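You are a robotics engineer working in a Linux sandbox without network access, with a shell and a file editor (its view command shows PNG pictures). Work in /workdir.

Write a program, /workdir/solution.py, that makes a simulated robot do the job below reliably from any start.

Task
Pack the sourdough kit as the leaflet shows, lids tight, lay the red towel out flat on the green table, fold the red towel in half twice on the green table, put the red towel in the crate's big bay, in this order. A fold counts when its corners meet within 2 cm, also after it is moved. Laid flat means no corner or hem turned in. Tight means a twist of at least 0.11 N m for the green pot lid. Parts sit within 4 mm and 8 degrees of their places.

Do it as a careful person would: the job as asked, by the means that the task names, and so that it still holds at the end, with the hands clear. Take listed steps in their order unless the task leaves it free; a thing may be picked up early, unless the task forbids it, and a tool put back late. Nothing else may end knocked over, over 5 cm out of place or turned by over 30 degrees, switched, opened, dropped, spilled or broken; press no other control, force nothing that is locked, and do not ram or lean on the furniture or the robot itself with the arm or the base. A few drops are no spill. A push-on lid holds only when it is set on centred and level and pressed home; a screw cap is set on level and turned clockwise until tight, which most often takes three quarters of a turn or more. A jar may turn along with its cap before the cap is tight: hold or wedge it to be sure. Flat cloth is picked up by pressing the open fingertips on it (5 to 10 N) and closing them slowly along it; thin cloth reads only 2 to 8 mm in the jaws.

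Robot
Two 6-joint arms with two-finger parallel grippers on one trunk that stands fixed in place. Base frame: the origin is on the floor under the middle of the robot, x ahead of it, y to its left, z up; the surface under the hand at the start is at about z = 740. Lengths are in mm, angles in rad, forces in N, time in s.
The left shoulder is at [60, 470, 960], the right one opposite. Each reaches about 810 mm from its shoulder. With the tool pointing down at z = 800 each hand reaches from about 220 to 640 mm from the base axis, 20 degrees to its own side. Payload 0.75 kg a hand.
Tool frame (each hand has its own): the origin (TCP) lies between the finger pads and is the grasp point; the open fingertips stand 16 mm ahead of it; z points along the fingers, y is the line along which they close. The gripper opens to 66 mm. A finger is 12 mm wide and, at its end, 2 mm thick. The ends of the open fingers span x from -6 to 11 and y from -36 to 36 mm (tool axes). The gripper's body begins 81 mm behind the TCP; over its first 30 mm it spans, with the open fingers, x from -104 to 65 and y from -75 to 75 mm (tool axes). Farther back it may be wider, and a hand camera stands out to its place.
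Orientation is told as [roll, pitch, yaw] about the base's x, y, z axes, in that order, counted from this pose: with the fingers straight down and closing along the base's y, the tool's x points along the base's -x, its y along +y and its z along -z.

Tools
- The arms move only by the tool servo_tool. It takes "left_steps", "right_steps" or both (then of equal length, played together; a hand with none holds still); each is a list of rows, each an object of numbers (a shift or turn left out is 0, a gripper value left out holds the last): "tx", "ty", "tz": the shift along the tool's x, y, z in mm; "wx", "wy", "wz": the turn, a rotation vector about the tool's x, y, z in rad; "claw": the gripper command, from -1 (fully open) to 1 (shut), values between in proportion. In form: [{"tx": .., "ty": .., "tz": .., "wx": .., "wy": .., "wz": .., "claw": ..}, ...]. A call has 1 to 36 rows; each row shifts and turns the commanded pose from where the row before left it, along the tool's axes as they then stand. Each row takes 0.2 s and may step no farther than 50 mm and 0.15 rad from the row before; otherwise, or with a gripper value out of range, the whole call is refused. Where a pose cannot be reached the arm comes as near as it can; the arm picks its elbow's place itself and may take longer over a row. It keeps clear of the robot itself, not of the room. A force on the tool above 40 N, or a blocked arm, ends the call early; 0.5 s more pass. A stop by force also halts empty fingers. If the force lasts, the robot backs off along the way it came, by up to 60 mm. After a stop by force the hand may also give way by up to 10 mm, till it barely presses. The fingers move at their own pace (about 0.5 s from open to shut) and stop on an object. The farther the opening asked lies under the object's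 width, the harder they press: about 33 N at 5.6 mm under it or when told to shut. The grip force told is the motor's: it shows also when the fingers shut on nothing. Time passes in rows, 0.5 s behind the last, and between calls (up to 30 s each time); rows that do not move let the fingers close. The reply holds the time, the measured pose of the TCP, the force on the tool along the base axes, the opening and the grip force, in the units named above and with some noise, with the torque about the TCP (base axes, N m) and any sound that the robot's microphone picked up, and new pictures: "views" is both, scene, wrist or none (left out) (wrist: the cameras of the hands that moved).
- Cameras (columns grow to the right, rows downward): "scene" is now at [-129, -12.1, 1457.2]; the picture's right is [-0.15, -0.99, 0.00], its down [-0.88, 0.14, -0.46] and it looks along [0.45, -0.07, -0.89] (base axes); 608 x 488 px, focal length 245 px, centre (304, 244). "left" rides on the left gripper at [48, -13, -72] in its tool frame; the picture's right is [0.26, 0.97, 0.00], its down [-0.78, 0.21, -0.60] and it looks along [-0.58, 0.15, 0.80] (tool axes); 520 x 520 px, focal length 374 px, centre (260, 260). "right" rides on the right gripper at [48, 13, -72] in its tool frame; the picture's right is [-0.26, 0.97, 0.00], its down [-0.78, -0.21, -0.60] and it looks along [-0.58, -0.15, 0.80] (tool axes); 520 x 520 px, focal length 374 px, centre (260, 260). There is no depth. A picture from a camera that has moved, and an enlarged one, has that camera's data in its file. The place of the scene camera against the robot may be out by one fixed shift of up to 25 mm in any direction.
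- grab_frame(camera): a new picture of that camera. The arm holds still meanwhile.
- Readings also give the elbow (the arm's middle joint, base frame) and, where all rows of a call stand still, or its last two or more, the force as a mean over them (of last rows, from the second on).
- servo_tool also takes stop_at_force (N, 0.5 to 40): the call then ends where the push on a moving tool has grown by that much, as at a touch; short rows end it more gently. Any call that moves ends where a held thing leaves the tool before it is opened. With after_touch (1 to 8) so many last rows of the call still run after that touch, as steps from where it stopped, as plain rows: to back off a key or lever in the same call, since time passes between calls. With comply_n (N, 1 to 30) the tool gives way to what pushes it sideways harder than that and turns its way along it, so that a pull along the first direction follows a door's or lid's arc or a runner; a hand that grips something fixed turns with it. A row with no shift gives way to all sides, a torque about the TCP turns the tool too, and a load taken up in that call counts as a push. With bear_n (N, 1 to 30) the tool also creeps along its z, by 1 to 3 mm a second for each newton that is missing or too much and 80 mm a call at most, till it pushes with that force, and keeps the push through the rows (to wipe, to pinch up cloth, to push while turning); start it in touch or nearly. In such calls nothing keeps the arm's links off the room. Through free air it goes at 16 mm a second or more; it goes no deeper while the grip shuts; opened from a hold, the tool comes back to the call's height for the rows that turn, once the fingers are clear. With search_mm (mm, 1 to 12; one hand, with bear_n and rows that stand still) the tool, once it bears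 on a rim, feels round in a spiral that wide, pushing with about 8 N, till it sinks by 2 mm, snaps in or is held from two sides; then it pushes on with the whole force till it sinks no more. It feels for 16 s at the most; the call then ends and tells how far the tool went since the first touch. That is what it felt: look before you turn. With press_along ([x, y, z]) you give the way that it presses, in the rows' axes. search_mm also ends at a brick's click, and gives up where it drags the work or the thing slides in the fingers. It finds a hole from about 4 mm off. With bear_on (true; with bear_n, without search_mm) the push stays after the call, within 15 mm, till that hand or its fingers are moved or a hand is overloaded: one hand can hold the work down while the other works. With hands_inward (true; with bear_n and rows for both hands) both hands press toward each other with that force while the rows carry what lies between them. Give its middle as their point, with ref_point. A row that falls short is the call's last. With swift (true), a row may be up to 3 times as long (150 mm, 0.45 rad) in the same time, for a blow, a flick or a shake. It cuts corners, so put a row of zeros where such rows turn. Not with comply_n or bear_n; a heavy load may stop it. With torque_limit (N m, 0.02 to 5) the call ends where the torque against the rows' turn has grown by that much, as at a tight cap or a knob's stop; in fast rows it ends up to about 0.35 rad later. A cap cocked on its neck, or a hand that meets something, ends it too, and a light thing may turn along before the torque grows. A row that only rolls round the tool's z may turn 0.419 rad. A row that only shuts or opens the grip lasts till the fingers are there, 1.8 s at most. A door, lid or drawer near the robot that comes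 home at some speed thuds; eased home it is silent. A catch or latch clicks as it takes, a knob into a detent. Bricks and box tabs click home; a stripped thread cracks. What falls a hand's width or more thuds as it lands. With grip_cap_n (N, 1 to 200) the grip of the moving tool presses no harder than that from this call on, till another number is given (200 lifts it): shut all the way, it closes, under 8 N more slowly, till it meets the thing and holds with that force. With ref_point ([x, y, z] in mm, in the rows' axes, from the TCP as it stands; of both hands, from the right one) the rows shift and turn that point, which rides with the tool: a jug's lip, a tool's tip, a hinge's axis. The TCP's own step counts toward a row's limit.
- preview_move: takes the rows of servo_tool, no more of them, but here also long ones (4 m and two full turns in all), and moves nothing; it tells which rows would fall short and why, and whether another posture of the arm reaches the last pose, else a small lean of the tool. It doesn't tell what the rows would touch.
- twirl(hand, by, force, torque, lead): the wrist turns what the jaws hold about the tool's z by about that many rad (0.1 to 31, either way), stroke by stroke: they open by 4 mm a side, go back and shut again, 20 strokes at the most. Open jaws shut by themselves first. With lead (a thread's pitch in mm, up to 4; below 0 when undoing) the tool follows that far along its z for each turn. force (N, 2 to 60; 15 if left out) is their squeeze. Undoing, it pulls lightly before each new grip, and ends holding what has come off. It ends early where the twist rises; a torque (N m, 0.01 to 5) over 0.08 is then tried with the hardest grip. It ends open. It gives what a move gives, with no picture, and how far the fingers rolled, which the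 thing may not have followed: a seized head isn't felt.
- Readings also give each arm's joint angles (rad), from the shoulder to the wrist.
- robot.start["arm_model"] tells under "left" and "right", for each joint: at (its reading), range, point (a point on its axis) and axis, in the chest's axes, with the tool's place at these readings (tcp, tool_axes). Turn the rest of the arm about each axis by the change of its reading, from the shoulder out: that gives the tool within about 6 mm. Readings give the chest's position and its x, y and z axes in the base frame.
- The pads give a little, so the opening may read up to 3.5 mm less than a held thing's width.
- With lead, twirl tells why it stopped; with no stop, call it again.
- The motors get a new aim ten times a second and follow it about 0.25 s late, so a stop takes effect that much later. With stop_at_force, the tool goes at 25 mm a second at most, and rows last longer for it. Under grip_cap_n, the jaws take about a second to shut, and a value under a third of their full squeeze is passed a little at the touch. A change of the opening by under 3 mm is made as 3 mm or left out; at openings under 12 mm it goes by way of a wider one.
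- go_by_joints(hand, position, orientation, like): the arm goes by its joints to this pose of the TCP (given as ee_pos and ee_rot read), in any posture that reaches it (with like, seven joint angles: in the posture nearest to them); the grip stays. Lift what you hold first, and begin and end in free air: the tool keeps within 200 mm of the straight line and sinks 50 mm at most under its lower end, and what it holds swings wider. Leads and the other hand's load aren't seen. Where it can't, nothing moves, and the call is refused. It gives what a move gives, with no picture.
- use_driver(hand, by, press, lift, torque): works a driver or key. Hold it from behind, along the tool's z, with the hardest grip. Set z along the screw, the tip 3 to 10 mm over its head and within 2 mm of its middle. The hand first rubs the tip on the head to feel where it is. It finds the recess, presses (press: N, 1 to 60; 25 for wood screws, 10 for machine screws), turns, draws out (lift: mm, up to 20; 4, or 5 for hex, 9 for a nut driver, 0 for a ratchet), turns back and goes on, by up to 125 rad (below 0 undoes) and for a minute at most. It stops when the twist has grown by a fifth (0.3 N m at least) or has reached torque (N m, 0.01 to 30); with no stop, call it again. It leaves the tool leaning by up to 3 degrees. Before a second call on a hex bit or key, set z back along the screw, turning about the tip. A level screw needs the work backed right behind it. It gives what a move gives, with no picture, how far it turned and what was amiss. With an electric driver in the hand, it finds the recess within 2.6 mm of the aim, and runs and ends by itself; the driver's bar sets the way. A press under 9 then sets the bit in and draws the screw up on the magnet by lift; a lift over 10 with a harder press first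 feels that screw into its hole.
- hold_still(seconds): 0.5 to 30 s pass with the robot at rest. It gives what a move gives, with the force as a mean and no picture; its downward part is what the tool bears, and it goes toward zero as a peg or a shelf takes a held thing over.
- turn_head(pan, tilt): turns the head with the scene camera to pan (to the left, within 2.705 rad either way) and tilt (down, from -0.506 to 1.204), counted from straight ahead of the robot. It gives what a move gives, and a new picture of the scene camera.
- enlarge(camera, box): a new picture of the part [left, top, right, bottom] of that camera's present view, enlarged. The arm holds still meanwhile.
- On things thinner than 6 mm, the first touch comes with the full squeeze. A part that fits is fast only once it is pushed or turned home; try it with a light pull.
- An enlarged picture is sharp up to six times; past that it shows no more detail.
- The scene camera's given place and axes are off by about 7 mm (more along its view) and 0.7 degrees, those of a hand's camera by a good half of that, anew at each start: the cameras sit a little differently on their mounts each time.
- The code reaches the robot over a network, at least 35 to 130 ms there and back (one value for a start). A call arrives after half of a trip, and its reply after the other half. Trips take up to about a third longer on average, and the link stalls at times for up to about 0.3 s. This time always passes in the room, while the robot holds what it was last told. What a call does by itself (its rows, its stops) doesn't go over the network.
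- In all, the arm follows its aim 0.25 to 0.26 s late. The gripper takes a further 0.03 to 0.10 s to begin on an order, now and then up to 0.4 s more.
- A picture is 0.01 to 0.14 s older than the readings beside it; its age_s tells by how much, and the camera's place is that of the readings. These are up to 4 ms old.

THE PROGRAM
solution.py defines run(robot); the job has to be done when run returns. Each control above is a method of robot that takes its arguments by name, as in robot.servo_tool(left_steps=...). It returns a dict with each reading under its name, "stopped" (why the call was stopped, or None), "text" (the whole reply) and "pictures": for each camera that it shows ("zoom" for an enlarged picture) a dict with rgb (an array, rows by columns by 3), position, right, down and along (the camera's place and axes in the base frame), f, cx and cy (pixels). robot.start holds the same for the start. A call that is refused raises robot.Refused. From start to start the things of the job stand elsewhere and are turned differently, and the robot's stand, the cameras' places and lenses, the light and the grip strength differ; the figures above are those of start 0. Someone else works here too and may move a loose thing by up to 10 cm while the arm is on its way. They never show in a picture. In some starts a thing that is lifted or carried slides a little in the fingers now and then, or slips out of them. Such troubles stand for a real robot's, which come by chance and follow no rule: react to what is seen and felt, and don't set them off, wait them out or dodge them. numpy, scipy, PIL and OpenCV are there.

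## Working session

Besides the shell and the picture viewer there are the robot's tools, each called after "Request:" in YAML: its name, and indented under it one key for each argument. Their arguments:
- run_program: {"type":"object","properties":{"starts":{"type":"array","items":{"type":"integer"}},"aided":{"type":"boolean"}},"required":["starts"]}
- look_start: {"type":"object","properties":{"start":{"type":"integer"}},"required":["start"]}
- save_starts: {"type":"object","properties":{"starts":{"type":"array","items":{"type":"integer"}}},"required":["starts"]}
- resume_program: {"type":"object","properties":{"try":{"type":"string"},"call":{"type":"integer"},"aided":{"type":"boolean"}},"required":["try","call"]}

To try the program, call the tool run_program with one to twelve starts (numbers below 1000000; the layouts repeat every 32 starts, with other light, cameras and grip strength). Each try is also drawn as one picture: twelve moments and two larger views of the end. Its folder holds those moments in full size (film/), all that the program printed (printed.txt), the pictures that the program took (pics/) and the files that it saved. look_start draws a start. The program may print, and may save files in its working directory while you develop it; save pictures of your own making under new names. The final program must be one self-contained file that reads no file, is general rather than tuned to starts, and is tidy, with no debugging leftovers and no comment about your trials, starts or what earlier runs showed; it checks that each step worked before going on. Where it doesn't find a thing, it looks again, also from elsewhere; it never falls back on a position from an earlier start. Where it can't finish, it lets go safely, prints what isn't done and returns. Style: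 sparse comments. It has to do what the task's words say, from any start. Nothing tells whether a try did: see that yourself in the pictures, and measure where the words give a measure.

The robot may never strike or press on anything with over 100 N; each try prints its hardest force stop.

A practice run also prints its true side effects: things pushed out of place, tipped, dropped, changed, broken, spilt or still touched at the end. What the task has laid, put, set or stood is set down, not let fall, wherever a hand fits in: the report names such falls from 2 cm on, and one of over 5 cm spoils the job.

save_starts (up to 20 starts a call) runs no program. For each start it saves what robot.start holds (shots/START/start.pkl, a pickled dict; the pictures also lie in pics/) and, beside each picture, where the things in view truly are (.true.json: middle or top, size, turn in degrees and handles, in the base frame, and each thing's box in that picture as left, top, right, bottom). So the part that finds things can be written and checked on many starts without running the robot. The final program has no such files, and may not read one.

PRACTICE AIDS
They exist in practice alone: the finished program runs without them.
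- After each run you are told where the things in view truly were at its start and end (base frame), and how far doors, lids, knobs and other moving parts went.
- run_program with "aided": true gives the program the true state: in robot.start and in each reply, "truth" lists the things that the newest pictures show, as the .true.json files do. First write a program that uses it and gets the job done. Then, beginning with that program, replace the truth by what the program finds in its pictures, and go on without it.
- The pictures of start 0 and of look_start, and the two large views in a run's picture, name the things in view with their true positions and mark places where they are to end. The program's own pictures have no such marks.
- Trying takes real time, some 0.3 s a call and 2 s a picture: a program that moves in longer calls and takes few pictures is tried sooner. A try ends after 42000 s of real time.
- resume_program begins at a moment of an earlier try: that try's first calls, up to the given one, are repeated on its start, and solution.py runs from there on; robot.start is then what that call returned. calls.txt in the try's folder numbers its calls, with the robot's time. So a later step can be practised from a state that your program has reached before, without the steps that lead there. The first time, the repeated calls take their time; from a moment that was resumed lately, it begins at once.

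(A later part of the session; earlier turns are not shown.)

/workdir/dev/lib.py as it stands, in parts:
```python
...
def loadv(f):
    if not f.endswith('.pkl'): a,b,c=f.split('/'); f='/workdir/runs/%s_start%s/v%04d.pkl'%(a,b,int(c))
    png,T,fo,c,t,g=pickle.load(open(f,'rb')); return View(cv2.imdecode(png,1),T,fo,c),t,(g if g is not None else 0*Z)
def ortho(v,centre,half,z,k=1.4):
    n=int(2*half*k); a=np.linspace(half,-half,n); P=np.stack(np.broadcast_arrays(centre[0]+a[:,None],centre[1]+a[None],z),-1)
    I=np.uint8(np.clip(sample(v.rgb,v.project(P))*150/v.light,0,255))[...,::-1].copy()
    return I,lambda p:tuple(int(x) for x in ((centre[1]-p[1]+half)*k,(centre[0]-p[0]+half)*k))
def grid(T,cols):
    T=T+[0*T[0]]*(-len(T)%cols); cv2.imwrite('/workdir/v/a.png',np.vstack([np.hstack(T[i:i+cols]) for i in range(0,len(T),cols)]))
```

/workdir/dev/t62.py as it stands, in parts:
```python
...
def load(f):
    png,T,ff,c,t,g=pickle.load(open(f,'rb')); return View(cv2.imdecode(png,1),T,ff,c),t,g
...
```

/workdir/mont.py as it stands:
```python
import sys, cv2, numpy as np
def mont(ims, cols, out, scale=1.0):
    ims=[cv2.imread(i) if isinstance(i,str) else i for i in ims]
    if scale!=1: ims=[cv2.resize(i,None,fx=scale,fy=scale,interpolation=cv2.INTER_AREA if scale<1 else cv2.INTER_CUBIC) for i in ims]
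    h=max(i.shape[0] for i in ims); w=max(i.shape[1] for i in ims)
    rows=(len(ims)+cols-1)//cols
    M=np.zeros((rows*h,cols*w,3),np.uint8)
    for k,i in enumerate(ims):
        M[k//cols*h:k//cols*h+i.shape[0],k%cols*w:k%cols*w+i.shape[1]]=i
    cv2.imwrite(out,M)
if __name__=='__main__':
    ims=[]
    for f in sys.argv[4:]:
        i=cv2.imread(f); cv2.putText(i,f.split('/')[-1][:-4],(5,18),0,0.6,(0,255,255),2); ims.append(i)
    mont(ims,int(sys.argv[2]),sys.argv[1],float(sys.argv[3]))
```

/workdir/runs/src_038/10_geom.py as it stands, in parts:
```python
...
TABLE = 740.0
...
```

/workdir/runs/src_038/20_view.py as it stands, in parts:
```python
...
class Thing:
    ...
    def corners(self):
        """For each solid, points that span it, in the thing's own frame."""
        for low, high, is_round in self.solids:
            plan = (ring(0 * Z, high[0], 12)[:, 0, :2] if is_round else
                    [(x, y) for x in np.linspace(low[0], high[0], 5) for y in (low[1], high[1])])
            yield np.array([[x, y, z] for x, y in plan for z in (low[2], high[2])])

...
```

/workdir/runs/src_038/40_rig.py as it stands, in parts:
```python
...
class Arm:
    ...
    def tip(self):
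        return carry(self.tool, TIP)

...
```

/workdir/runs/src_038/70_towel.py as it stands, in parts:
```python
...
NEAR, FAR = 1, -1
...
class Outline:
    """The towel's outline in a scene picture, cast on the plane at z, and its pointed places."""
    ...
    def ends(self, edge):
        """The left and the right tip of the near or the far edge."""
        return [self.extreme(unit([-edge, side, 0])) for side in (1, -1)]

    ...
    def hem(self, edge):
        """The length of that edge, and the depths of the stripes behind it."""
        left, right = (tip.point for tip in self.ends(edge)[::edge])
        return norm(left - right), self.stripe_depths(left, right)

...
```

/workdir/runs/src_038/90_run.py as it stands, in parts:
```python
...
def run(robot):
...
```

```bash
cd /workdir/dev && cat t104.py t105.py; export OMP_NUM_THREADS=1; python3 t105.py | tail -70
```

```text
# fold 1: pinch offset against lifted and laid length differences
from lib import *
import re
R=[]
for d in sorted(sum([glob.glob('../runs/%s_start*'%a) for a in sys.argv[1:]],[])):
    if not os.path.exists(d+'/out.txt'): continue
    O=open(d+'/out.txt').read().splitlines(); ends=[int(l.split()[0]) for l in O if ' fold1 [' in l]
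    if not ends: continue
    C=[None]; L=[None]; g=([0*Z]+[np.array(re.search(r'\[(.*)\]',l)[1].split(),float) for l in O if ' gauge ' in l])[-1]
    for name,k,r,t in stream(d+'/log.pkl'):
        T=[x for x in r.get('truth') or [] if x['name']=='red towel']; C.append(np.array(T[0]['own_corners'])+g if T else None); L.append(r)
    for e in ends:
        P={}
        for l in O:
            m=re.match(r'(\d+) \d+s pinch (\w+) \[(.*?)\] lean (\d+) \[(.*?)\] ([\d.]+) ?([\d.]+)?',l)
            if m and int(m[1])<e: P[m[2]]=(int(m[1]),np.array(m[3].split(),float),np.array(m[5].split(),float),float(m[6]),float(m[7] or 0))
        n=P['left'][0]; h,f=(max([0]+[int(l.split()[0]) for l in O if 'CLOTH '+k in l and int(l.split()[0])<e]) for k in('hung','lifted'))
        if any(C[i] is None for i in(n-2,n,h,e,f)) or any(L[i].get('stopped') is not None for i in range(n-3,n)): continue
        a,b=P['left'][1],P['right'][1]; u=unit(a-b); w=np.cross(u,Z); A=C[n-2]; s=(A-a)@w; t=(A-(a+b)/2)@u; H=heading(25*DEG)
        for side,hand in((-1,'right'),(1,'left')):
            i,j=[next(k for k in range(4) if t[k]*side>0 and s[k]*q>0) for q in(-1,1)]
            R.append((int(d[8:11]),int(d.split('start')[1]),n,side,P[hand][4],s[i]+s[j],t[j]-t[i],s[j]-s[i],P[hand][2]@w,P[hand][3],L[f][hand+'_grip_width'] if hand+'_grip_width' in L[f] else 0,C[f][i,2]-C[f][j,2],(C[h+2][j]-C[h+2][i])@H,(C[n]-A)[i]@w,(C[n]-A)[j]@w,(C[h+2][j]-C[h+2][i])@np.cross(Z,H),C[f][i,2],C[f][j,2],L[f-1][hand+'_ee_pos'][2]))
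R=np.array(R); np.save('f1.npy',R)
import numpy as np,cv2
R=np.load('f1.npy'); print(len(R),[(int(r),sorted(set(R[R[:,0]==r,4]))) for r in sorted(set(R[:,0]))])
def plot(x,y,name,xr=30,yr=45):
    I=np.full((330,330,3),255,np.uint8)
    for k in range(-40,41,10):
        cv2.line(I,(0,int(165-k*160/yr)),(330,int(165-k*160/yr)),(120 if k==0 else 220,)*3); cv2.line(I,(int(165+k*160/xr),0),(int(165+k*160/xr),330),(120 if k==0 else 220,)*3)
    for a,b,r in zip(x,y,R): cv2.circle(I,(int(165+a*160/xr),int(165-b*160/yr)),3,(0,0,255) if r[4]>53 else (255,0,0),-1 if r[3]>0 else 1)
    cv2.putText(I,name,(4,14),0,.45,(0,0,0)); return I
cv2.imwrite('../v/a.png',np.hstack([plot(R[:,5],R[:,11],'offset / lifted'),plot(R[:,11],R[:,12],'lifted / laid'),plot(-R[:,6]*R[:,3],R[:,12],'shear*side / laid'),plot(R[:,18]-R[:,16]-165,R[:,18]-R[:,17]-165,'hang near / far')]))
112 [(30, [np.float64(50.0)]), (31, [np.float64(50.0)]), (32, [np.float64(50.0)]), (35, [np.float64(50.0)]), (37, [np.float64(50.0)]), (38, [np.float64(56.0)])]
```

View /workdir/v/a.png

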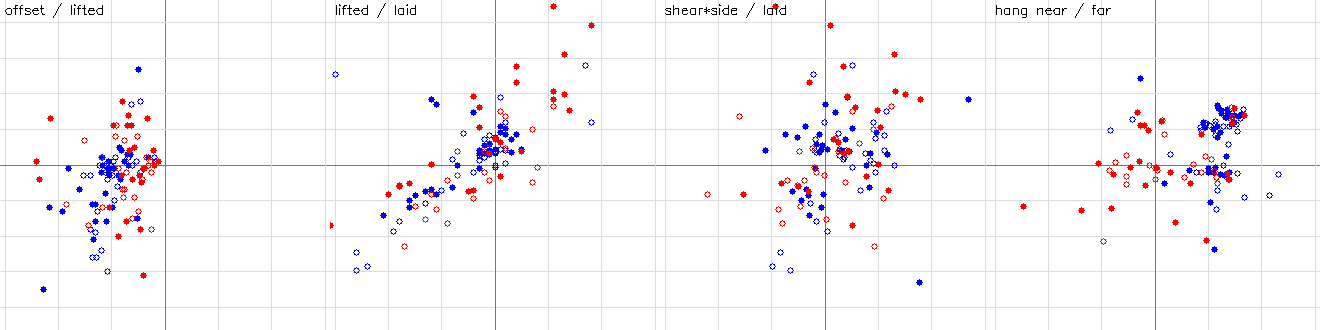

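```bash
cd /workdir/dev && python3 -c "
import numpy as np
np.set_printoptions(linewidth=200,suppress=True,precision=0)
R=np.load('f1.npy')
# finger positions relative to middle line: middle is at s_mid=(s_i+s_j)/2 from the aim
for g in (50,56):
  Q=R[R[:,4]==g]; off=-Q[:,5]/2+Q[:,8]
  o=np.argsort(off)
  print(g,' '.join('%.0f:(%.0f,%.0f)'%(off[k],Q[k,13],Q[k,14]) for k in o))
"
```

```text
50 -0:(21,-23) 1:(22,-16) 1:(16,-17) 2:(16,-15) 2:(21,-9) 2:(18,-17) 2:(19,-15) 2:(18,-18) 3:(18,-14) 3:(19,-19) 3:(20,-15) 3:(15,-14) 3:(17,-17) 3:(22,-19) 3:(19,-16) 3:(20,-17) 3:(36,-15) 3:(19,-17) 3:(14,-15) 3:(19,-14) 3:(21,-17) 3:(18,-16) 3:(18,-16) 3:(20,-11) 4:(12,-12) 4:(31,-14) 4:(21,-16) 4:(16,-17) 4:(19,-17) 4:(20,-14) 4:(21,-15) 4:(16,-17) 4:(19,-18) 4:(18,-21) 4:(20,-20) 5:(51,-19) 5:(21,-15) 5:(19,-16) 5:(16,-16) 5:(19,-19) 5:(20,-14) 5:(21,-14) 5:(19,-19) 5:(19,-21) 5:(11,-24) 6:(20,-14) 6:(18,-21) 6:(21,-14) 6:(19,-15) 6:(36,-24) 6:(11,-22) 7:(21,-19) 7:(19,-19) 7:(18,-16) 7:(20,-20) 7:(47,-20) 8:(16,-19) 8:(23,-39) 8:(19,-37) 9:(21,-18) 9:(21,-13) 9:(24,-23) 11:(17,-19) 12:(25,-20)
56 -2:(25,-22) -2:(26,-39) -1:(26,-26) -1:(28,-28) -1:(27,-26) -0:(24,-27) -0:(22,-26) 1:(17,-18) 1:(16,-18) 2:(27,-26) 2:(35,-26) 2:(29,-24) 2:(75,-26) 3:(24,-22) 3:(28,-27) 3:(23,-23) 3:(36,-28) 3:(28,-29) 3:(45,-22) 3:(16,-19) 3:(24,-23) 3:(29,-25) 3:(27,-22) 3:(32,-24) 3:(29,-25) 4:(23,-23) 4:(52,-24) 4:(30,-24) 4:(37,-26) 4:(30,-23) 4:(42,-25) 4:(31,-24) 4:(52,-23) 4:(42,-20) 5:(33,-22) 5:(26,-27) 5:(30,-26) 5:(23,-25) 5:(21,-25) 5:(24,-23) 6:(38,-18) 7:(42,-43) 7:(24,-25) 8:(26,-22) 10:(37,-28) 10:(26,-21) 10:(42,-24) 10:(54,-21)
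```

```bash
cd /workdir/dev && export OMP_NUM_THREADS=1; python3 t94.py 038 | cut -c1-420; cat t82.py | head -30
```

```text
67 
  @795 r1[3*] lF[1*|3* 367] rT[-|2* 357] N FLAT@906 
  @951 l1[-] rF[-|- 332] N X F N X F r1[2] lF[0|2 462] rT[0|3* 306] N N X F FLAT@1483
70 
  @721 l1[-] rF[-|- 380] rF[- 380] lT[3*|- 303] N FLAT@837 
  @913 l1[01] rF[-* 345] lT[0*|-* 385] lF[0* 385] rT[0*|- 350] rF[- 350] lF[3*|- 270] lF[3* 270] lF[2*|1 304] N F r1[0*] lF[2*|0* 434] lT[3|0* 362] N FLAT@1275 
  @1318 l1[3] rF[3|1 396] lT[2|1 328] N N X
71 
  @709 l1[3] rF[3|1* 359] rT[3|0 337] N r1[1*] lT[3*|1* 418] rT[3*|0 316] N FLAT@915 
  @958 l1[3] rF[3|-* 351] lT[2|-* 354] lF[2 354] rT[2|0 476] lF[3|0* 345] N FLAT@1119 
  @1162 l1[3] rF[3|1 386] lT[2|1 294] N N X F FLAT@1389
73 
  @783 r1[3*] lF[-*|3* 350] rT[-*|2 360] N FLAT@890 
  @959 l1[-] rF[-|0* 356] rT[-|1* 282] rF[1* 282] lF[3*|1* 412] rT[3*|0* 295] rF[0* 295] lF[2|0* 455] rT[2|1* 330] N FLAT@1182 
  @1226 l1[2] rF[2|0 439] lT[3*|0 339] N N X F FLAT@1453 
  @1496 l1[2*]
84 
  @772 r1[3*] lF[10*|-* 326] lF[10* 326] rF[3* 282] lF[0* 314] rT[0*|2 487] lF[1|2 329] N N X F X F r1[2] lF[0*|2 497] rT[0*|3* 352] N N FLAT@1339 
  @1382 l1[-] rF[-|2 409] lT[1*|2 360] N
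86 
  @787 r1[3*] lF[1*|3* 488] ! l1[1* 488] rF[1*|3 439] lT[0*|3 307] N X N FLAT@1032 
  @1130 l1[23*] rT[23*|1 273] rF[1 273] lF[3*|1 373] lT[2*|1 344] lF[2* 344] rF[2*|0 440] lT[3*|0 297] rF[3*|0* 262] rF[0* 262] lF[2*|0* 310] lF[2* 310] rF[- 305] lF[2*|- 317] lT[3|- 348] lF[3 348]
88 
  @750 l1[-] rF[-|- 357] rF[- 357] lF[3|1 371] lF[3 371] rF[3|1 398] lT[2|1 292] lF[2 292] rF[2|0 475] lT[3|0 342] N N FLAT@1012 
  @1055 l1[3*] rF[0* 256] lF[3*|-* 308] lT[2|-* 341] lF[2 341] rT[2|0 494] lF[3|0 330] N X F X F FLAT@1416 
  @1460 l1[3] rF[3|1 434] lT[2|1 342]
89 
  @735 l1[-] rF[-|1 452] lT[2*|1 358] N FLAT@849 
  @998 l1[-*] rF[-*|0* 324] lT[3|0* 287] N FLAT@1118 
  @1161 l1[3] rF[3|1 457] lT[2|1 359] N FLAT@1272 
  @1316 l1[2] rF[2|0 422] lT[3|0 360] N FLAT@1427 
  @1470 l1[3] rF[3|1 405] lT[2|1 321] N
90 
  @804 l1[3*] rF[3*|- 323] lT[2*|- 346] N X FLAT@1005 
  @1048 l1[-] rF[-|-* 311] lT[2|-* 372] N F N F N N r1[0] lF[-*|0 414] lT[3*|0 349] lF[3* 349] rT[3*|0* 328] rF[0* 328] lT[2|0* 432] ! l1[2 432] rF[2|0 450]
91 
  @676 l1[3*] rF[3*|1 471] lT[20*|1* 285] lF[20* 285] rF[20*|1* 247] rF[1* 247] lF[3*|1* 427] lT[2*|1* 343] N N X F FLAT@983 
  @1026 l1[3*] rT[-*|1 323] rF[1 323] lF[20*|1 311] rF[20*|1 252] rF[1 252] lF[3|1 368] lT[2|1 336] N F l1[2] rF[2|0 460] lT[3*|0 282] lF[3* 282] rF[3*|2* 202] rF[2* 202] lF[0|2* 401] lF[0 401]
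92 
  @775 r1[3*] lT[0|3* 323] N FLAT@858 
  @1017 l1[3] rF[3|1 395] rT[3|0 353] N FLAT@1124 
  @1167 l1[3] rF[3|1 392] lT[2*|1* 301] N FLAT@1274 
  @1317 l1[-*] rF[-* 245] lT[2*|-* 348] lF[2* 348] rF[2*|0 480] lT[3|0 344] N FLAT@1502
94 
  @755 r1[-*] lT[0|3* 326] lF[0 326] rF[0|-* 336] rT[0|2 317] rF[2 317] lT[1*|2 354] lF[1* 354] rT[1*|2* 340] rF[2* 340] lF[1*|2* 292] lF[1* 292] rF[1*|3 379] lT[0*|3 319] rF[0*|3* 303] rF[3* 303] lF[1|3* 439] lT[0|3* 330] N FLAT@1167 
  @1210 l1[-*] rF[-*|- 263] rF[2* 304] lF[0|2* 475] rT[0|3* 351] N FLAT@1391
# looks at NEATEN decisions (and the look right after each spread)
from lib import *
import re
T=[]
for run in sys.argv[2:]:
    a,b=run.split('/'); d='../runs/%s_start%s'%(a,b); L=open(d+'/out.txt').read().splitlines()
    for i,l in enumerate(L):
        if 'NEATEN' in l:
            n=int(l.split()[0]); v,t,g=loadv('%s/%d'%(run,n)); o=Outline(v); I,px=ortho(v,o.corners.mean(0),240,TABLE+2,.54)
            nxt=L[i+1].split()[-1][:4]
            cv2.putText(I,'%s/%d %s'%(b,n,nxt),(2,12),0,.45,(255,255,255),1); T.append(I)
            for k in np.flatnonzero(o.ears()): cv2.circle(I,px(o.corners[k]),4,(0,255,255),1)
grid(T,int(sys.argv[1]))
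```

```bash
cd /workdir/dev && export OMP_NUM_THREADS=1; cat > t108.py <<'E'
# states at which a hem-end grip was not judged open
from lib import *
T=[]
for d in sorted(glob.glob('../runs/%s_start*'%sys.argv[2])):
    L=[l for l in open(d+'/out.txt').read().splitlines() if 'REGRIP' in l or ' span ' in l or 'NEATEN' in l]; run=d[8:11]+'/'+d.split('start')[1]
    for i,l in enumerate(L):
        if i>1 and 'REGRIP' in l and 'REGRIP' in L[i-2] and 'True' in L[i-2] and ' span ' in L[i-1] and float(L[i-1].split()[-1])<393:
            n=int(l.split()[0]); v,t,g=loadv('%s/%d'%(run,n)); o=Outline(v); I,px=ortho(v,o.corners.mean(0),250,TABLE+2,.5)
            left,right=(tip.point for tip in o.ends(NEAR)); length,depths=o.hem(NEAR)
            cv2.putText(I,'%s/%d a%.2f l%.0f dx%.0f s%.1f'%(run[4:],n,o.area,length,abs(left[0]-right[0]),(depths>0).mean()),(2,12),0,.4,(255,255,255),1); T.append(I)
            for p in (left,right): cv2.circle(I,px(p),4,(0,255,255),1)
grid(T,int(sys.argv[1]))
E
python3 t108.py 6 038 && echo ok
```

```text
ok
```

View /workdir/v/a.png

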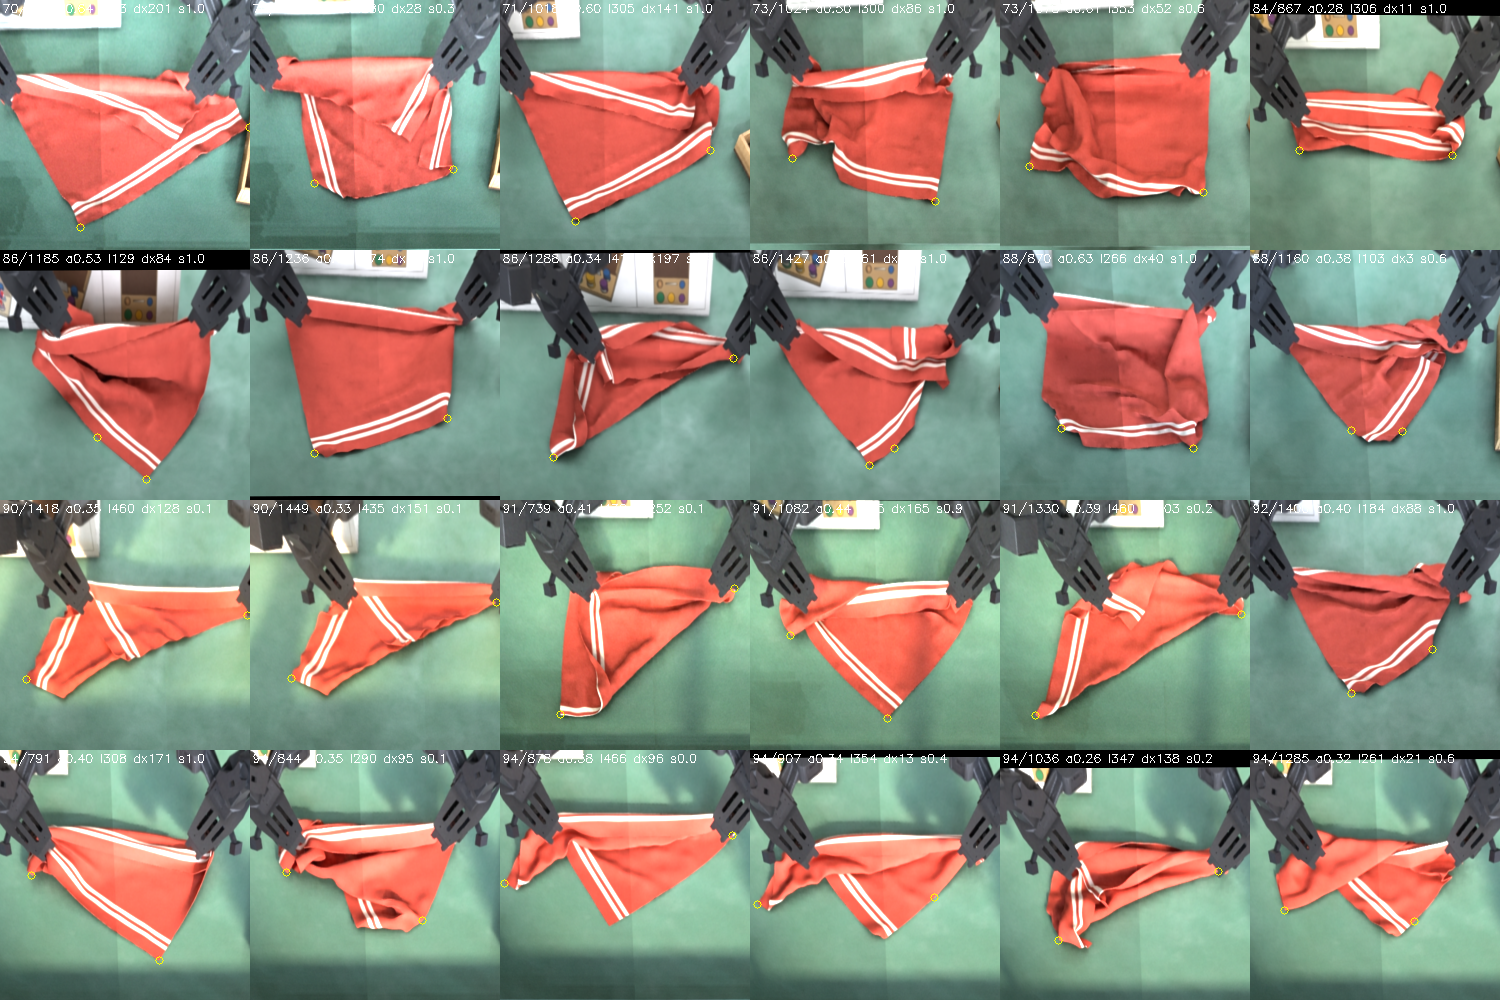

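```bash
cd /workdir/dev && export OMP_NUM_THREADS=1; python3 t82.py 7 038/71 038/73 038/91 038/67 && echo ok
```

```text
ok
```

View /workdir/v/a.png

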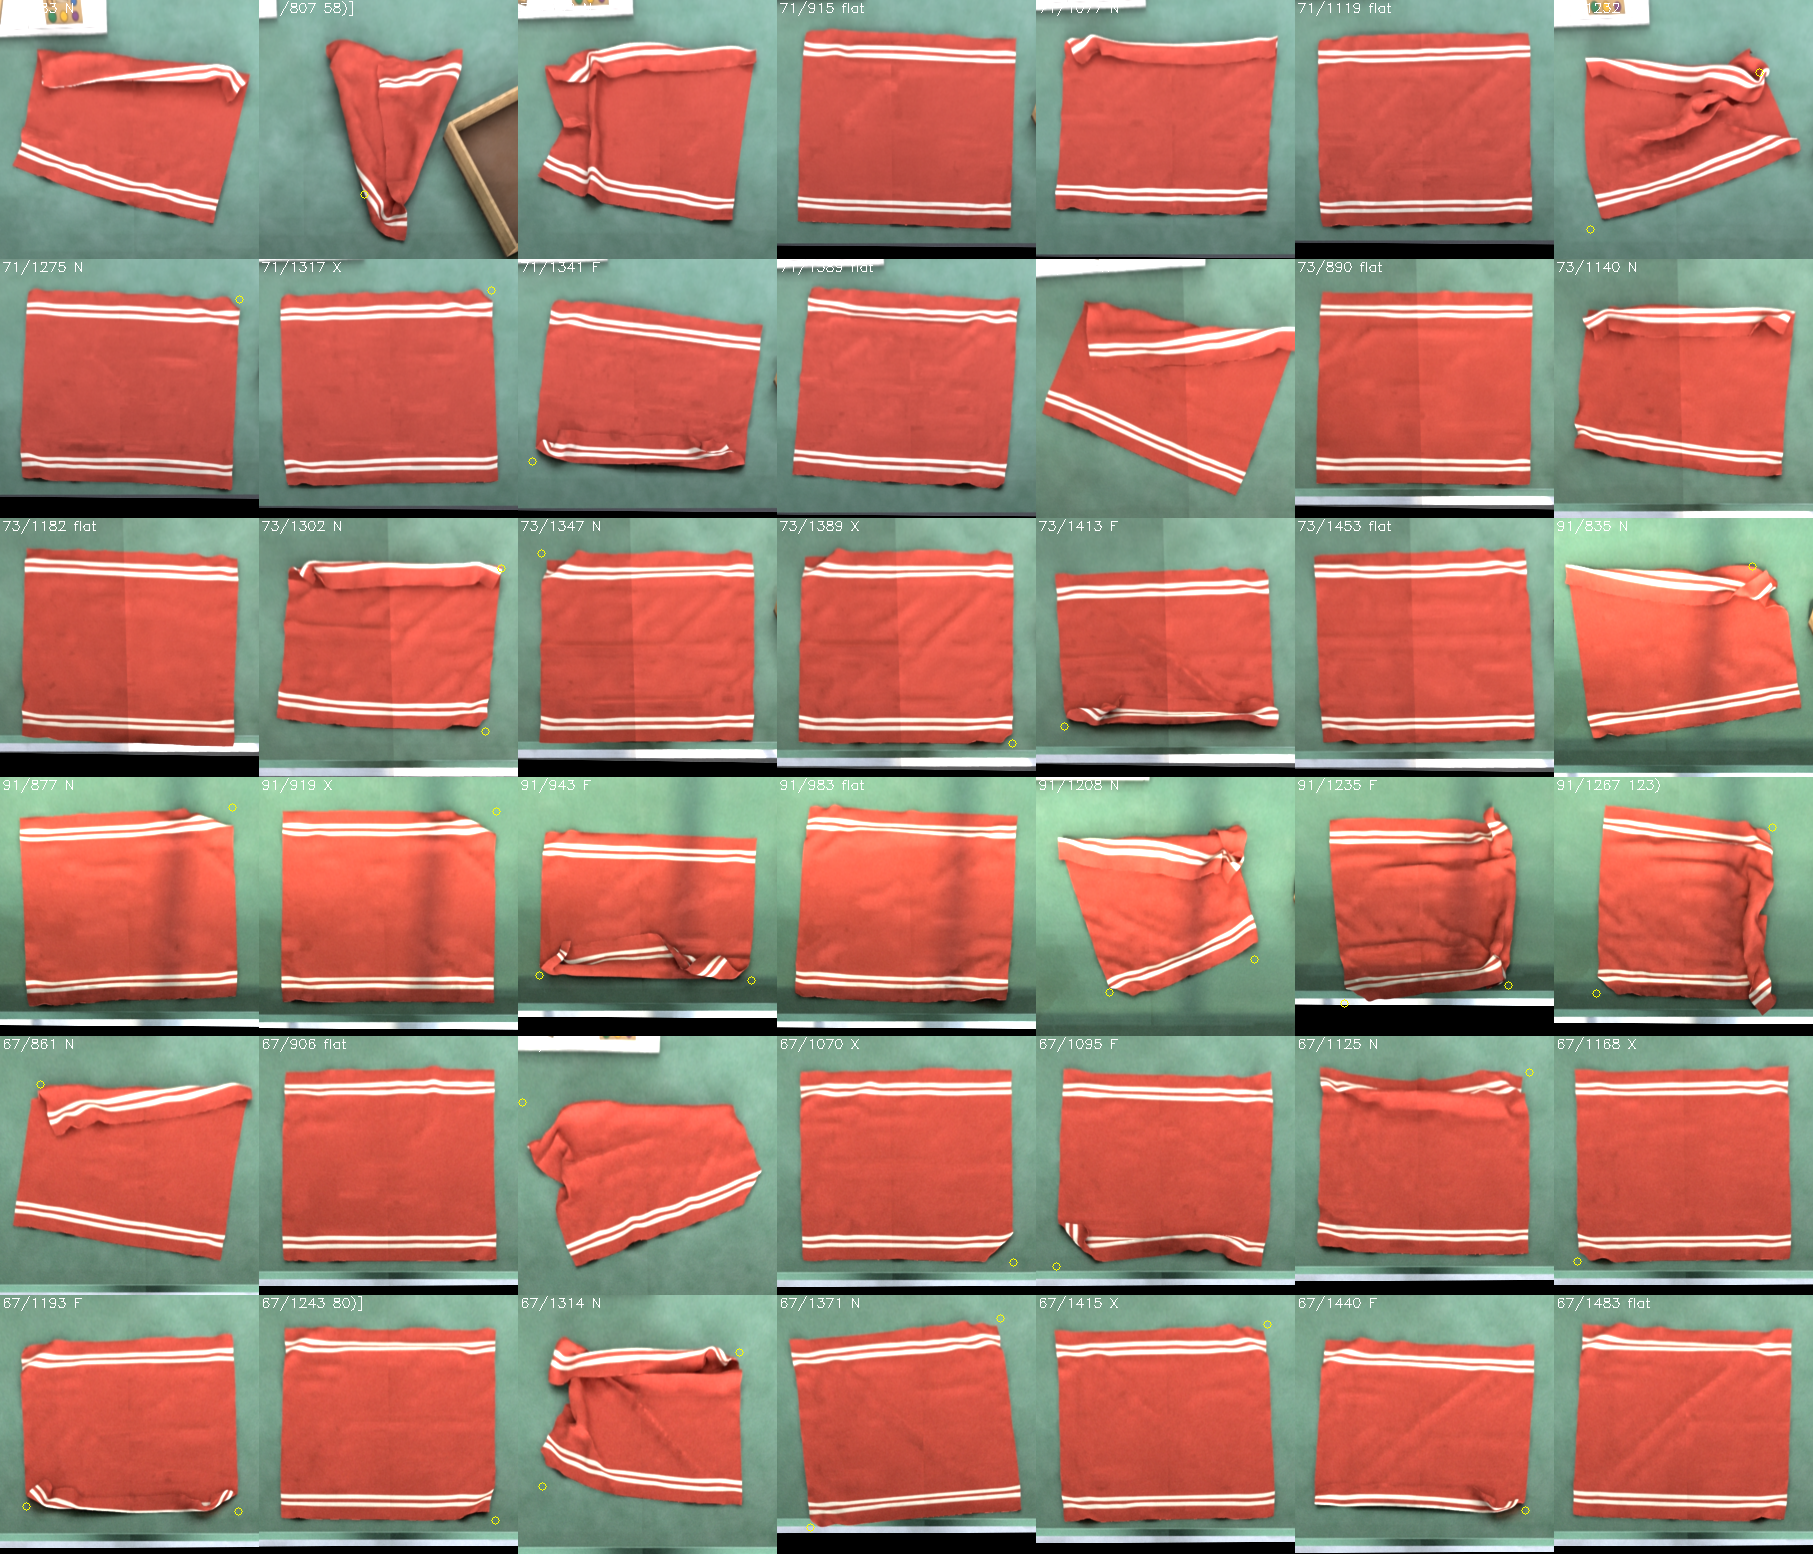

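```bash
cd /workdir && python3 - <<'E'
import glob,re
for d in sorted(glob.glob('runs/03[0-8]_start*')):
    try: L=[l for l in open(d+'/out.txt').read().splitlines() if 'NEATEN' in l or 'SPREAD' in l]
    except: continue
    for i,l in enumerate(L):
        if i>1 and i+1<len(L) and l.endswith('SPREAD N') and L[i-2].endswith('SPREAD N'):
            f=lambda s:' '.join(s.split()[3:]).replace('False','-').replace('True','T')
            print(d[5:],l.split()[0],f(L[i-1]),'=>',f(L[i+1]))
E
cat ed.py; cat dev/t106.py; cd dev; python3 t106.py 030 031 032 035 036 037 038 | cut -c1-200
```

```text
032_start24 402 1 [- - - T] - - 358 - => -1 [- - - T] - T 382 -
032_start56 315 1 [- T T -] T - 385 - => -1 [ T - - T] - T 389 -
037_start49 1296 -1 [- T - -] T - 369 - => -1 [- T - -] T - 369 -
037_start75 1364 -1 [- - - -] T T 394 - => -1 [- - - -] T T 395 T
037_start78 1309 -1 [- - - -] T - 328 - => -1 [- - - -] T T 389 -
037_start78 1410 -1 [- - - -] T T 388 - => -1 [- - - -] T T 390 T
038_start67 1371 -1 [- T - -] T T 386 - => -1 [- T - -] T T 388 -
038_start70 1427 -1 [- T - -] T - 395 - => -1 [- T - -] T - 393 -
038_start71 1275 -1 [- T - -] T - 368 - => -1 [- T - -] T T 389 -
038_start73 1347 -1 [- - T -] T T 379 - => -1 [ T - - -] T T 383 -
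038_start84 987 -1 [ T - - -] T T 390 - => -1 [ T - - -] T T 392 -
038_start84 1297 -1 [- - - -] T T 395 - => -1 [- - - -] T T 395 T
038_start88 970 -1 [- - - -] T T 382 - => -1 [- - - -] T T 387 T
038_start90 1320 -1 [- T - -] T T 393 - => -1 [- T - -] T T 394 -
038_start91 877 -1 [- T - -] T - 397 - => -1 [- T - -] T - 398 -
def sub(f,a,b,n=1):
    p='/workdir/'+f; s=open(p).read(); assert s.count(a)==n,(f,s.count(a),a[:70]); open(p,'w').write(s.replace(a,b))
def between(f,a,b,new):
    p='/workdir/'+f; s=open(p).read(); assert s.count(a)==1,(f,s.count(a),a); i=s.index(a); j=s.index(b,i+1) if b else len(s); open(p,'w').write(s[:i]+new+s[j:])
# fold 2: per corner distance from the pinch line before, and hanging length after the lift
from lib import *
import re
np.set_printoptions(precision=0)
for d in sorted(sum([glob.glob('../runs/%s_start*'%a) for a in sys.argv[1:]],[])):
    if not os.path.exists(d+'/out.txt'): continue
    O=open(d+'/out.txt').read().splitlines(); st=[i for i,l in enumerate(O) if 'CHECKPOINT fold1' in l]
    if not st: continue
    C=[None]; L=[None]; g=([0*Z]+[np.array(re.search(r'\[(.*)\]',l)[1].split(),float) for l in O if ' gauge ' in l])[-1]
    for name,k,r,t in stream(d+'/log.pkl'):
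        T=[x for x in r.get('truth') or [] if x['name']=='red towel']; C.append(np.array(T[0]['own_corners'])+g if T else None); L.append(r)
    for i in st:
        P={}; W=[]; f=None; n0=int(O[i].split()[0])
        for l in O[i:]:
            m=re.match(r'(\d+) \d+s pinch (\w+) \[(.*?)\] lean (\d+) \[(.*?)\] ([\d.]+)',l)
            if m: P[m[2]]=(int(m[1]),np.array(m[3].split(),float),np.array(m[5].split(),float))
            if 'raised' in l: W.append('/'.join(re.findall(r"', ([\d.]+)",l)))
            if 'CLOTH lifted' in l: f=int(l.split()[0]); break
            if 'TROUBLE' in l: break
        if not f or C[f] is None or C[n0] is None: continue
        a,b=P['left'][1],P['right'][1]; u=unit(a-b); w=np.cross(u,Z); A=C[n0]; s=(A-a)@w; o=np.lexsort((A[:,2],s>0))
        stop=any(L[k].get('stopped') for k in range(n0,f))
        print(d[9:].replace('_start','/'),f,'s',np.int32(s[o]),'t',np.int32(((A-a)@u)[o]),'miss %.0f %.0f'%(P['left'][2]@w,P['right'][2]@w),'hang',np.int32(L[f-1]['left_ee_pos'][2]-C[f][o,2]),*W,'STOP'*stop)
31/34 1097 s [-198 -200  192  192] t [13 24  4 16] miss 0 0 hang [199 196 199 193] STOP
31/44 825 s [-201 -200  191  192] t [ 5 21 11 15] miss 2 1 hang [198 195 196 193] 
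31/48 1057 s [-199 -198  193  193] t [14 21 15 16] miss 2 -1 hang [193 194 200 192] 
31/50 1011 s [-198 -196  191  190] t [21 26 13 17] miss -1 0 hang [202 195 200 196] STOP
31/53 906 s [-195 -199  197  192] t [22 22 10 15] miss -1 1 hang [247 166 245 187] STOP
31/55 922 s [-199 -198  193  191] t [18 22 18 20] miss 2 -4 hang [199 195 196 179] 
32/10 293 s [-193 -205  198  192] t [24 16 15 15] miss -1 0 hang [186 184 186 170] STOP
32/19 453 s [-196 -180  188  199] t [ 20 -14  11 -17] miss 2 -3 hang [196 173 193 190] 
32/25 416 s [-189 -176  181  189] t [-31 -40  24   9] miss 1 1 hang [206 247 178 237] 
32/42 406 s [-201 -197  192  191] t [16 19 18  9] miss -0 -1 hang [197 193 194 203] STOP
32/57 314 s [-193 -183  191  186] t [-30 -10  13  22] miss -0 -1 hang [231 202 233 170] STOP
35/0 374 s [-199 -199  192  188] t [15 19  9 18] miss 1 -1 hang [203 201 203 198] 
35/2 339 s [-200 -199  189  192] t [15 20 14 10] miss -1 -1 hang [199 194 188 198] 
35/4 370 s [-201 -197  189  190] t [21 23 14 17] miss 2 -3 hang [203 196 200 193] 
35/7 429 s [-185 -194  202  188] t [29 21 11 14] miss 1 1 hang [177 165 204 184] 
37/64 1027 s [-205 -199  188  189] t [11 20 15 19] miss -1 -4 hang [203 196 201 196] 3.8/5.3 
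37/65 1217 s [-201 -202  194  188] t [18 20 12 13] miss 0 -2 hang [195 195 198 185] 3.4/3.6 
37/68 1402 s [-202 -201  190  185] t [11 20 13 15] miss -0 -3 hang [202 198 204 201] 4.5/3.5 
37/74 1005 s [-202 -201  190  190] t [22 29 10 14] miss 2 -2 hang [200 175 177 180] 2.2/3.8 2.7/3.8 2.4/3.8 3.0/5.7 STOP
37/78 941 s [-198 -205  192  188] t [27 18 13 15] miss 2 -4 hang [201 197 201 181] 4.2/3.0 
37/79 1082 s [-212 -201  178  186] t [31 32  6 -6] miss 0 -0 hang [197 176 163 182] 2.2/0.0 2.9/2.5 9.5/2.9 2.2/2.4 3.8/2.0 3.8/3.1 STOP
37/79 1381 s [-193 -196  196  197] t [31 20  8  0] miss 1 -2 hang [165 193 173 180] 2.1/2.0 2.7/0.0 2.2/0.0 4.1/2.8 3.9/5.5 STOP
37/83 896 s [-202 -195  185  190] t [23 27 23  7] miss 0 -2 hang [216 195 183 193] 2.3/1.9 4.2/3.0 STOP
38/70 890 s [-204 -201  192  189] t [10 17 10 16] miss 0 -1 hang [199 182 200 194] 2.8/3.9 4.5/3.9 STOP
38/73 936 s [-210 -199  185  187] t [ 8 20 21 24] miss 3 -2 hang [221 200 189 184] 6.3/3.4 
38/86 1087 s [-207 -194  172  187] t [16 13 25 13] miss -0 -1 hang [214 187 176 191] 2.9/4.7 3.2/4.7 STOP
38/89 900 s [-200 -201  185  189] t [19 13 12 13] miss 0 2 hang [195 197 196 192] 3.8/2.9 3.8/3.4 
38/92 904 s [-196 -202  190  184] t [24 17 13 12] miss 2 -4 hang [200 198 193 187] 3.4/5.8 
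```

```bash
cd /workdir && diff -r src runs/src_038 && echo same; sed -n 1,272p src/40_rig.py
```

```text
same
# ---------------------------------------------------------------- the robot

OPEN = 66.0
TIP = np.array([3.4, 0, 15.7])
PAD = np.array([2.6, 0, 11.7])
FIXED = spread(0, 0, 0, 0, 0, 0)
STIFFNESS = np.array([345, 345, 345, 200, 200, 200]) * 1000.0
ROW_KEYS = ('tx', 'ty', 'tz', 'wx', 'wy', 'wz')


class Arm:
    """One arm. Poses are true ones: the errors of its readings are learnt from its camera."""

    def __init__(self, rig, side):
        self.rig, self.side = rig, side
        self.shoulder = np.array(rig.reply['arm_model'][side]['point'][1]) + np.round(rig.reply['chest position'])
        self.sign = np.sign(self.shoulder[1])
        self.errors = np.zeros(18)  # joint zeros, twist of the base, twist of the tool
        self.doubt = np.diag(np.r_[(DEG * np.array([1, .3, .4, 2.5, 2, 2.5])) ** 2,
                                   np.diag(spread(15, 15, 2, .15, .15, .1)), np.diag(spread(.8, .7, .5, .25, .3, .1))])
        self.mount = inverse(self.reading) @ camera_pose(rig.reply['pictures'][side])
        self.slack = np.zeros(6)
        self.command = pose(self.compensated(self.angles)[:3, 3], downward(0))
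        self.bias = np.zeros(6)
        self.aim = self.load = self.hold = None

    @property
    def reading(self):
        R = Rotation.from_euler('xyz', self.rig.reply[self.side + '_ee_rot']).as_matrix()
        return pose(self.rig.reply[self.side + '_ee_pos'], R @ downward(0))

    @property
    def angles(self):
        return backward(self.shoulder, self.reading)

    @property
    def width(self):
        return self.rig.reply[self.side + '_grip_width']

    @property
    def tool(self):
        return self.true(self.angles, self.errors)

    @property
    def tip(self):
        return carry(self.tool, TIP)

    def frames(self, errors):
        return nudged(pose(self.shoulder), errors[6:12]), nudged(pose(), errors[12:])

    def true(self, q, errors):
        base, tool = self.frames(errors)
        return base @ forward(0 * Z, q + errors[:6])[0] @ tool

    def joints(self, T):
        base, tool = self.frames(self.errors)
        return backward(0 * Z, inverse(base) @ T @ inverse(tool)) - self.errors[:6]

    def strain(self, T):
        """0 where the arm reaches the pose with ease, 1 at its limits."""
        w = wrist(T) - self.shoulder - self.errors[6:9]
        if norm(w) > REACH:
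            return (norm(w) - REACH) / 40 + 1
        q = self.joints(T)
        return max(0, (norm(w) - REACH) / 40 + 1, (220 - norm(w[:2])) / 70, (0.55 - q[4]) / 0.33, (q[4] - 1.9) / 0.25,
                   (abs(q[5]) - 2.5) / 0.45, (abs(q[3]) - 2.4) / 0.5, (q[1] - 1.1) / 0.11)

    def radial(self, point):
        return bearing(point[:2] - self.shoulder[:2])

    def compensated(self, q):
        """The command under which the joints come to rest at q, given their sag and friction."""
        load = weight_moments(q)
        friction = np.array([4.0, 3.6 + 1.15 * abs(load[1]), 7.0, 2.2, 1.8, 5.0])
        return forward(self.shoulder, q + (friction * self.slack - 2.9 * load) / 1000)[0]

    def path(self, goal, speed=210.0, start=None, least=1):
        start = self.tool if start is None else start
        qa, qb = self.joints(start), self.joints(goal)
        a, b = start[:3, 3], goal[:3, 3]
        halfway = self.true((qa + qb) / 2, self.errors)
        turn = norm(gap(start, halfway)[3:]) + norm(gap(halfway, goal)[3:])
        count = int(np.ceil(max(norm(b - a) / (0.2 * speed), turn / 0.11, np.abs(qb - qa).max() / 0.2, least)))
        strides = np.ones(count) if count < 2 else np.r_[0.5, np.ones(count - 1), 0.6, 0.2]
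        return [pose(a + s * (b - a), self.true(qa + s * (qb - qa), self.errors)[:3, :3])
                for s in np.cumsum(strides) / strides.sum()]

    def row(self, command, swift=False):
        step = gap(pose(), inverse(self.command) @ command)
        step /= max(1, max(norm(step[:3]) / 49.5, norm(step[3:]) / 0.149) / (3 if swift else 1))
        self.command = self.command @ nudged(pose(), step)
        return dict(zip(ROW_KEYS, map(float, step)))

    def rows(self, path, swift=False):
        rows, last = [], self.angles
        for T in path:
            q = self.joints(T)
            self.slack = np.clip(self.slack + (q - last) / 0.004, -1, 1)
            rows.append(self.row(nudged(self.compensated(q), self.bias), swift))
            last = q
        return rows

    def resync(self):
        self.slack, self.bias = np.zeros(6), np.zeros(6)
        self.command = self.compensated(self.angles)

    def go(self, *goals, **options):
        return self.rig.go(*[{self: goal} for goal in goals], **options)

    def miss(self, goal, point=TIP):
        return carry(self.tool, point) - carry(goal, point)

    def nudge(self, by, point=TIP):
        """A small shift of a point of the tool. The wrist, whose joints stick least, makes most of it."""
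        centre = wrist(self.command)
        lever = carry(self.command, point) - centre
        turn = 0.7 * np.cross(lever, by * (1, 1, 0)) / (lever @ lever)
        command = pose(centre + by - np.cross(turn, lever), spin(turn) @ self.command[:3, :3]) @ pose(LINKS[4])
        self.act([self.row(command)])

    def lower(self, goal, point=TIP, stride=3.0, push=6.0, gate=np.inf):
        """Sinks to the goal in short steered steps, or till the command is ahead by push; returns the height left.

        Above the height gate only friction holds it up, and just there it sinks slowly unless it is well centred."""
        lag, behind, miss = 0.0, 0.0, self.miss(goal, point)
        while miss[2] > 0.7 and lag <= push and behind < 24:
            slow = gate < miss[2] < gate + 6 and norm(miss[:2]) > 1.0
            down = 1.2 if slow else min(stride, miss[2] + 0.5)
            self.nudge(np.r_[-0.6 * np.clip(miss[:2], -4, 4), -down], point)
            height, miss = miss[2], self.miss(goal, point)
            short = down - (height - miss[2])
            lag, behind = max(0.85 * lag + short, 0) * (miss[2] < gate), behind + short
            log('     lower', miss, '%.1f %.1f' % (lag, behind))  #DBG
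        return miss[2]

    def pressing(self, force, start):
        """The command, past the pose start, under which the joints push straight down."""
        q = self.joints(start)
        return self.true(q - force * forward(0 * Z, q)[1][2] / STIFFNESS, self.errors)

    def press(self, force, start):
        return self.rig.follow({self: self.path(self.pressing(force, start), 80, self.aim)}, touching=True)

    def roll(self, angle, step=0.14, **options):
        """Turns the last joint alone."""
        count = int(np.ceil(abs(angle) / step))
        self.command = self.command @ pose(R=spin(angle * Z))
        return self.act([{'wz': float(angle / count)}] * count, **options)

    def grip(self, opening, steps=1, **options):
        claws = 1 - 2 * np.linspace(self.width, opening, steps + 1)[1:] / OPEN
        return self.act([{'claw': float(np.clip(claw, -1, 1))} for claw in claws], **options)

    def check_load(self):
        if self.load and self.width < max(self.load.girth(self.hold) - 12, 0.8):
            part, self.load = self.load, None
            part.T = None
            raise Trouble(f'the {part.name} slipped out of the fingers')

    def act(self, rows, **options):
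        reply = self.rig.call('servo_tool', **{self.side + '_steps': rows}, **options)
        if 'bear_n' in options or reply['stopped']:
            self.resync()
        return reply

    def picture(self):
        """What the hand's camera sees, placed in the tool frame."""
        shot = self.rig.call('grab_frame', camera=self.side)['pictures'][self.side]
        return View(shot['rgb'], self.mount, shot['f'], (shot['cx'], shot['cy']))

    def find_mount(self, views):
        """Places the camera by the outline of the open fingers, against the brightest of all the backgrounds."""
        view = View(np.max([view.rgb for view in views], 0), self.mount, views[0].f, views[0].centre + 0.5)
        fingers = Fingers(self.width)
        slide(view, fingers, [pose()], np.array(list(itertools.product(range(-12, 13), repeat=3))))
        view.T, fingers.T = inverse(fingers.T) @ view.T, pose()
        align(view, {fingers: FIXED}, (), spread(5, 4, 5, .3, .3, .3), (4, 3, 2, 2), self.mount, any_edge=True)
        log('  mount', self.side, '%.2f' % align(view, {fingers: FIXED}, reaches=(2,), any_edge=True)[0][fingers], tw(gap(self.mount, view.T)))  #DBG
        self.mount = view.T

    def correct_roll(self, angle):
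        """The fingers are rolled by that much more about the tool's x than was thought; the camera is not."""
        self.errors[15] += angle
        self.mount = pose(R=spin(-angle * X)) @ self.mount

    def camera_model(self):
        """The camera's pose, and how it changes with the errors."""
        q = self.angles
        T = self.true(q, self.errors) @ self.mount
        return T, np.array([gap(T, self.true(q, self.errors + 1e-5 * e) @ self.mount) for e in np.eye(18)]).T * 1e5


class Rig:
    """The robot: both arms and the scene camera."""

    def __init__(self, robot):
        self.robot, self.reply = robot, robot.start
        self.left, self.right = Arm(self, 'left'), Arm(self, 'right')
        self.arms = self.left, self.right
        self.head, self.sounds = None, ''

    def call(self, name, **arguments):
        try:
            reply = getattr(self.robot, name)(**arguments)
        except self.robot.Refused as refusal:
            for arm in self.arms:
                arm.resync()
            raise Trouble(f'a call was refused: {refusal}') from None
        record(name, arguments, reply)  #DBG
        self.sounds += str(reply.get('heard', ''))
        if 'left_ee_pos' in reply:
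            self.reply = reply
        return reply

    def play(self, rows, **options):
        """Plays the arms' rows together; tells whether they ran to their end."""
        reply = self.call('servo_tool', **{arm.side + '_steps': rows[arm] for arm in rows}, **options)
        if reply['stopped'] or any('out of reach' in key for key in reply):
            for arm in rows:
                arm.resync()
            return False
        return True

    def follow(self, paths, rest=0, touching=False, **options):
        count = max(map(len, paths.values())) + rest
        for arm, path in paths.items():
            arm.aim = path[-1]
        rows = {arm: arm.rows(path + path[-1:] * (count - len(path)), 'swift' in options) for arm, path in paths.items()}
        if not all(self.play({arm: rows[arm][at:at + 36] for arm in paths}, **options) for at in range(0, count, 36)):
            return False
        if not touching:
            for arm in paths:
                arm.bias = gap(arm.compensated(arm.angles), arm.command)
        return True

    def go(self, *legs, speed=210.0, **options):
        """Moves the arms in step through the legs, each of which gives a pose for every arm that moves."""
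        paths = {arm: [arm.tool] for arm in legs[0]}
        for leg in legs:
            count = max(len(arm.path(goal, speed, paths[arm][-1])) for arm, goal in leg.items())
            for arm, goal in leg.items():
                paths[arm] += arm.path(goal, speed, paths[arm][-1], max(count - 2, 1))
        return self.follow({arm: path[1:] for arm, path in paths.items()}, **options)

    def park(self, arms=None):
        paths = {}
        for arm in arms or self.arms:
            goal = pose([290, arm.sign * 620, 1000], downward(0))
            if norm(gap(arm.tool, goal)[:3]) > 40:
                raised = shifted(arm.tool, max(900 - arm.tool[2, 3], 0) * Z)
                paths[arm] = arm.path(raised) + arm.path(goal, start=raised)
        if paths:
            self.follow(paths)

    def face(self, pan, tilt):
        self.call('turn_head', pan=pan, tilt=tilt)
        self.call('hold_still', seconds=0.5)
        shot = self.call('grab_frame', camera='scene')['pictures']['scene']
        self.head = View(shot['rgb'], camera_pose(shot), shot['f'], (shot['cx'], shot['cy']))

    def overview(self, points, f):
        """An enlarged scene picture of focal length f, tiled so as to cover the points."""
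        size = self.head.size
        pixels = np.clip(self.head.project(points), 0, size)
        tile = size * self.head.f / f
        counts = np.minimum(np.ceil(np.ptp(pixels, axis=0) / tile - 0.02), size // tile).astype(int)
        corner = np.clip((pixels.min(0) + pixels.max(0) - counts * tile) / 2, 0, size - counts * tile)
        shots = [[self.call('enlarge', camera='scene', box=np.r_[corner + tile * (i, j), corner + tile * (i + 1, j + 1)]
                            .tolist())['pictures']['zoom'] for i in range(counts[0])] for j in range(counts[1])]
        shot = shots[0][0]
        return View(np.vstack([np.hstack([shot['rgb'] for shot in row]) for row in shots]),
                    self.head.T, shot['f'], (shot['cx'], shot['cy']))
```

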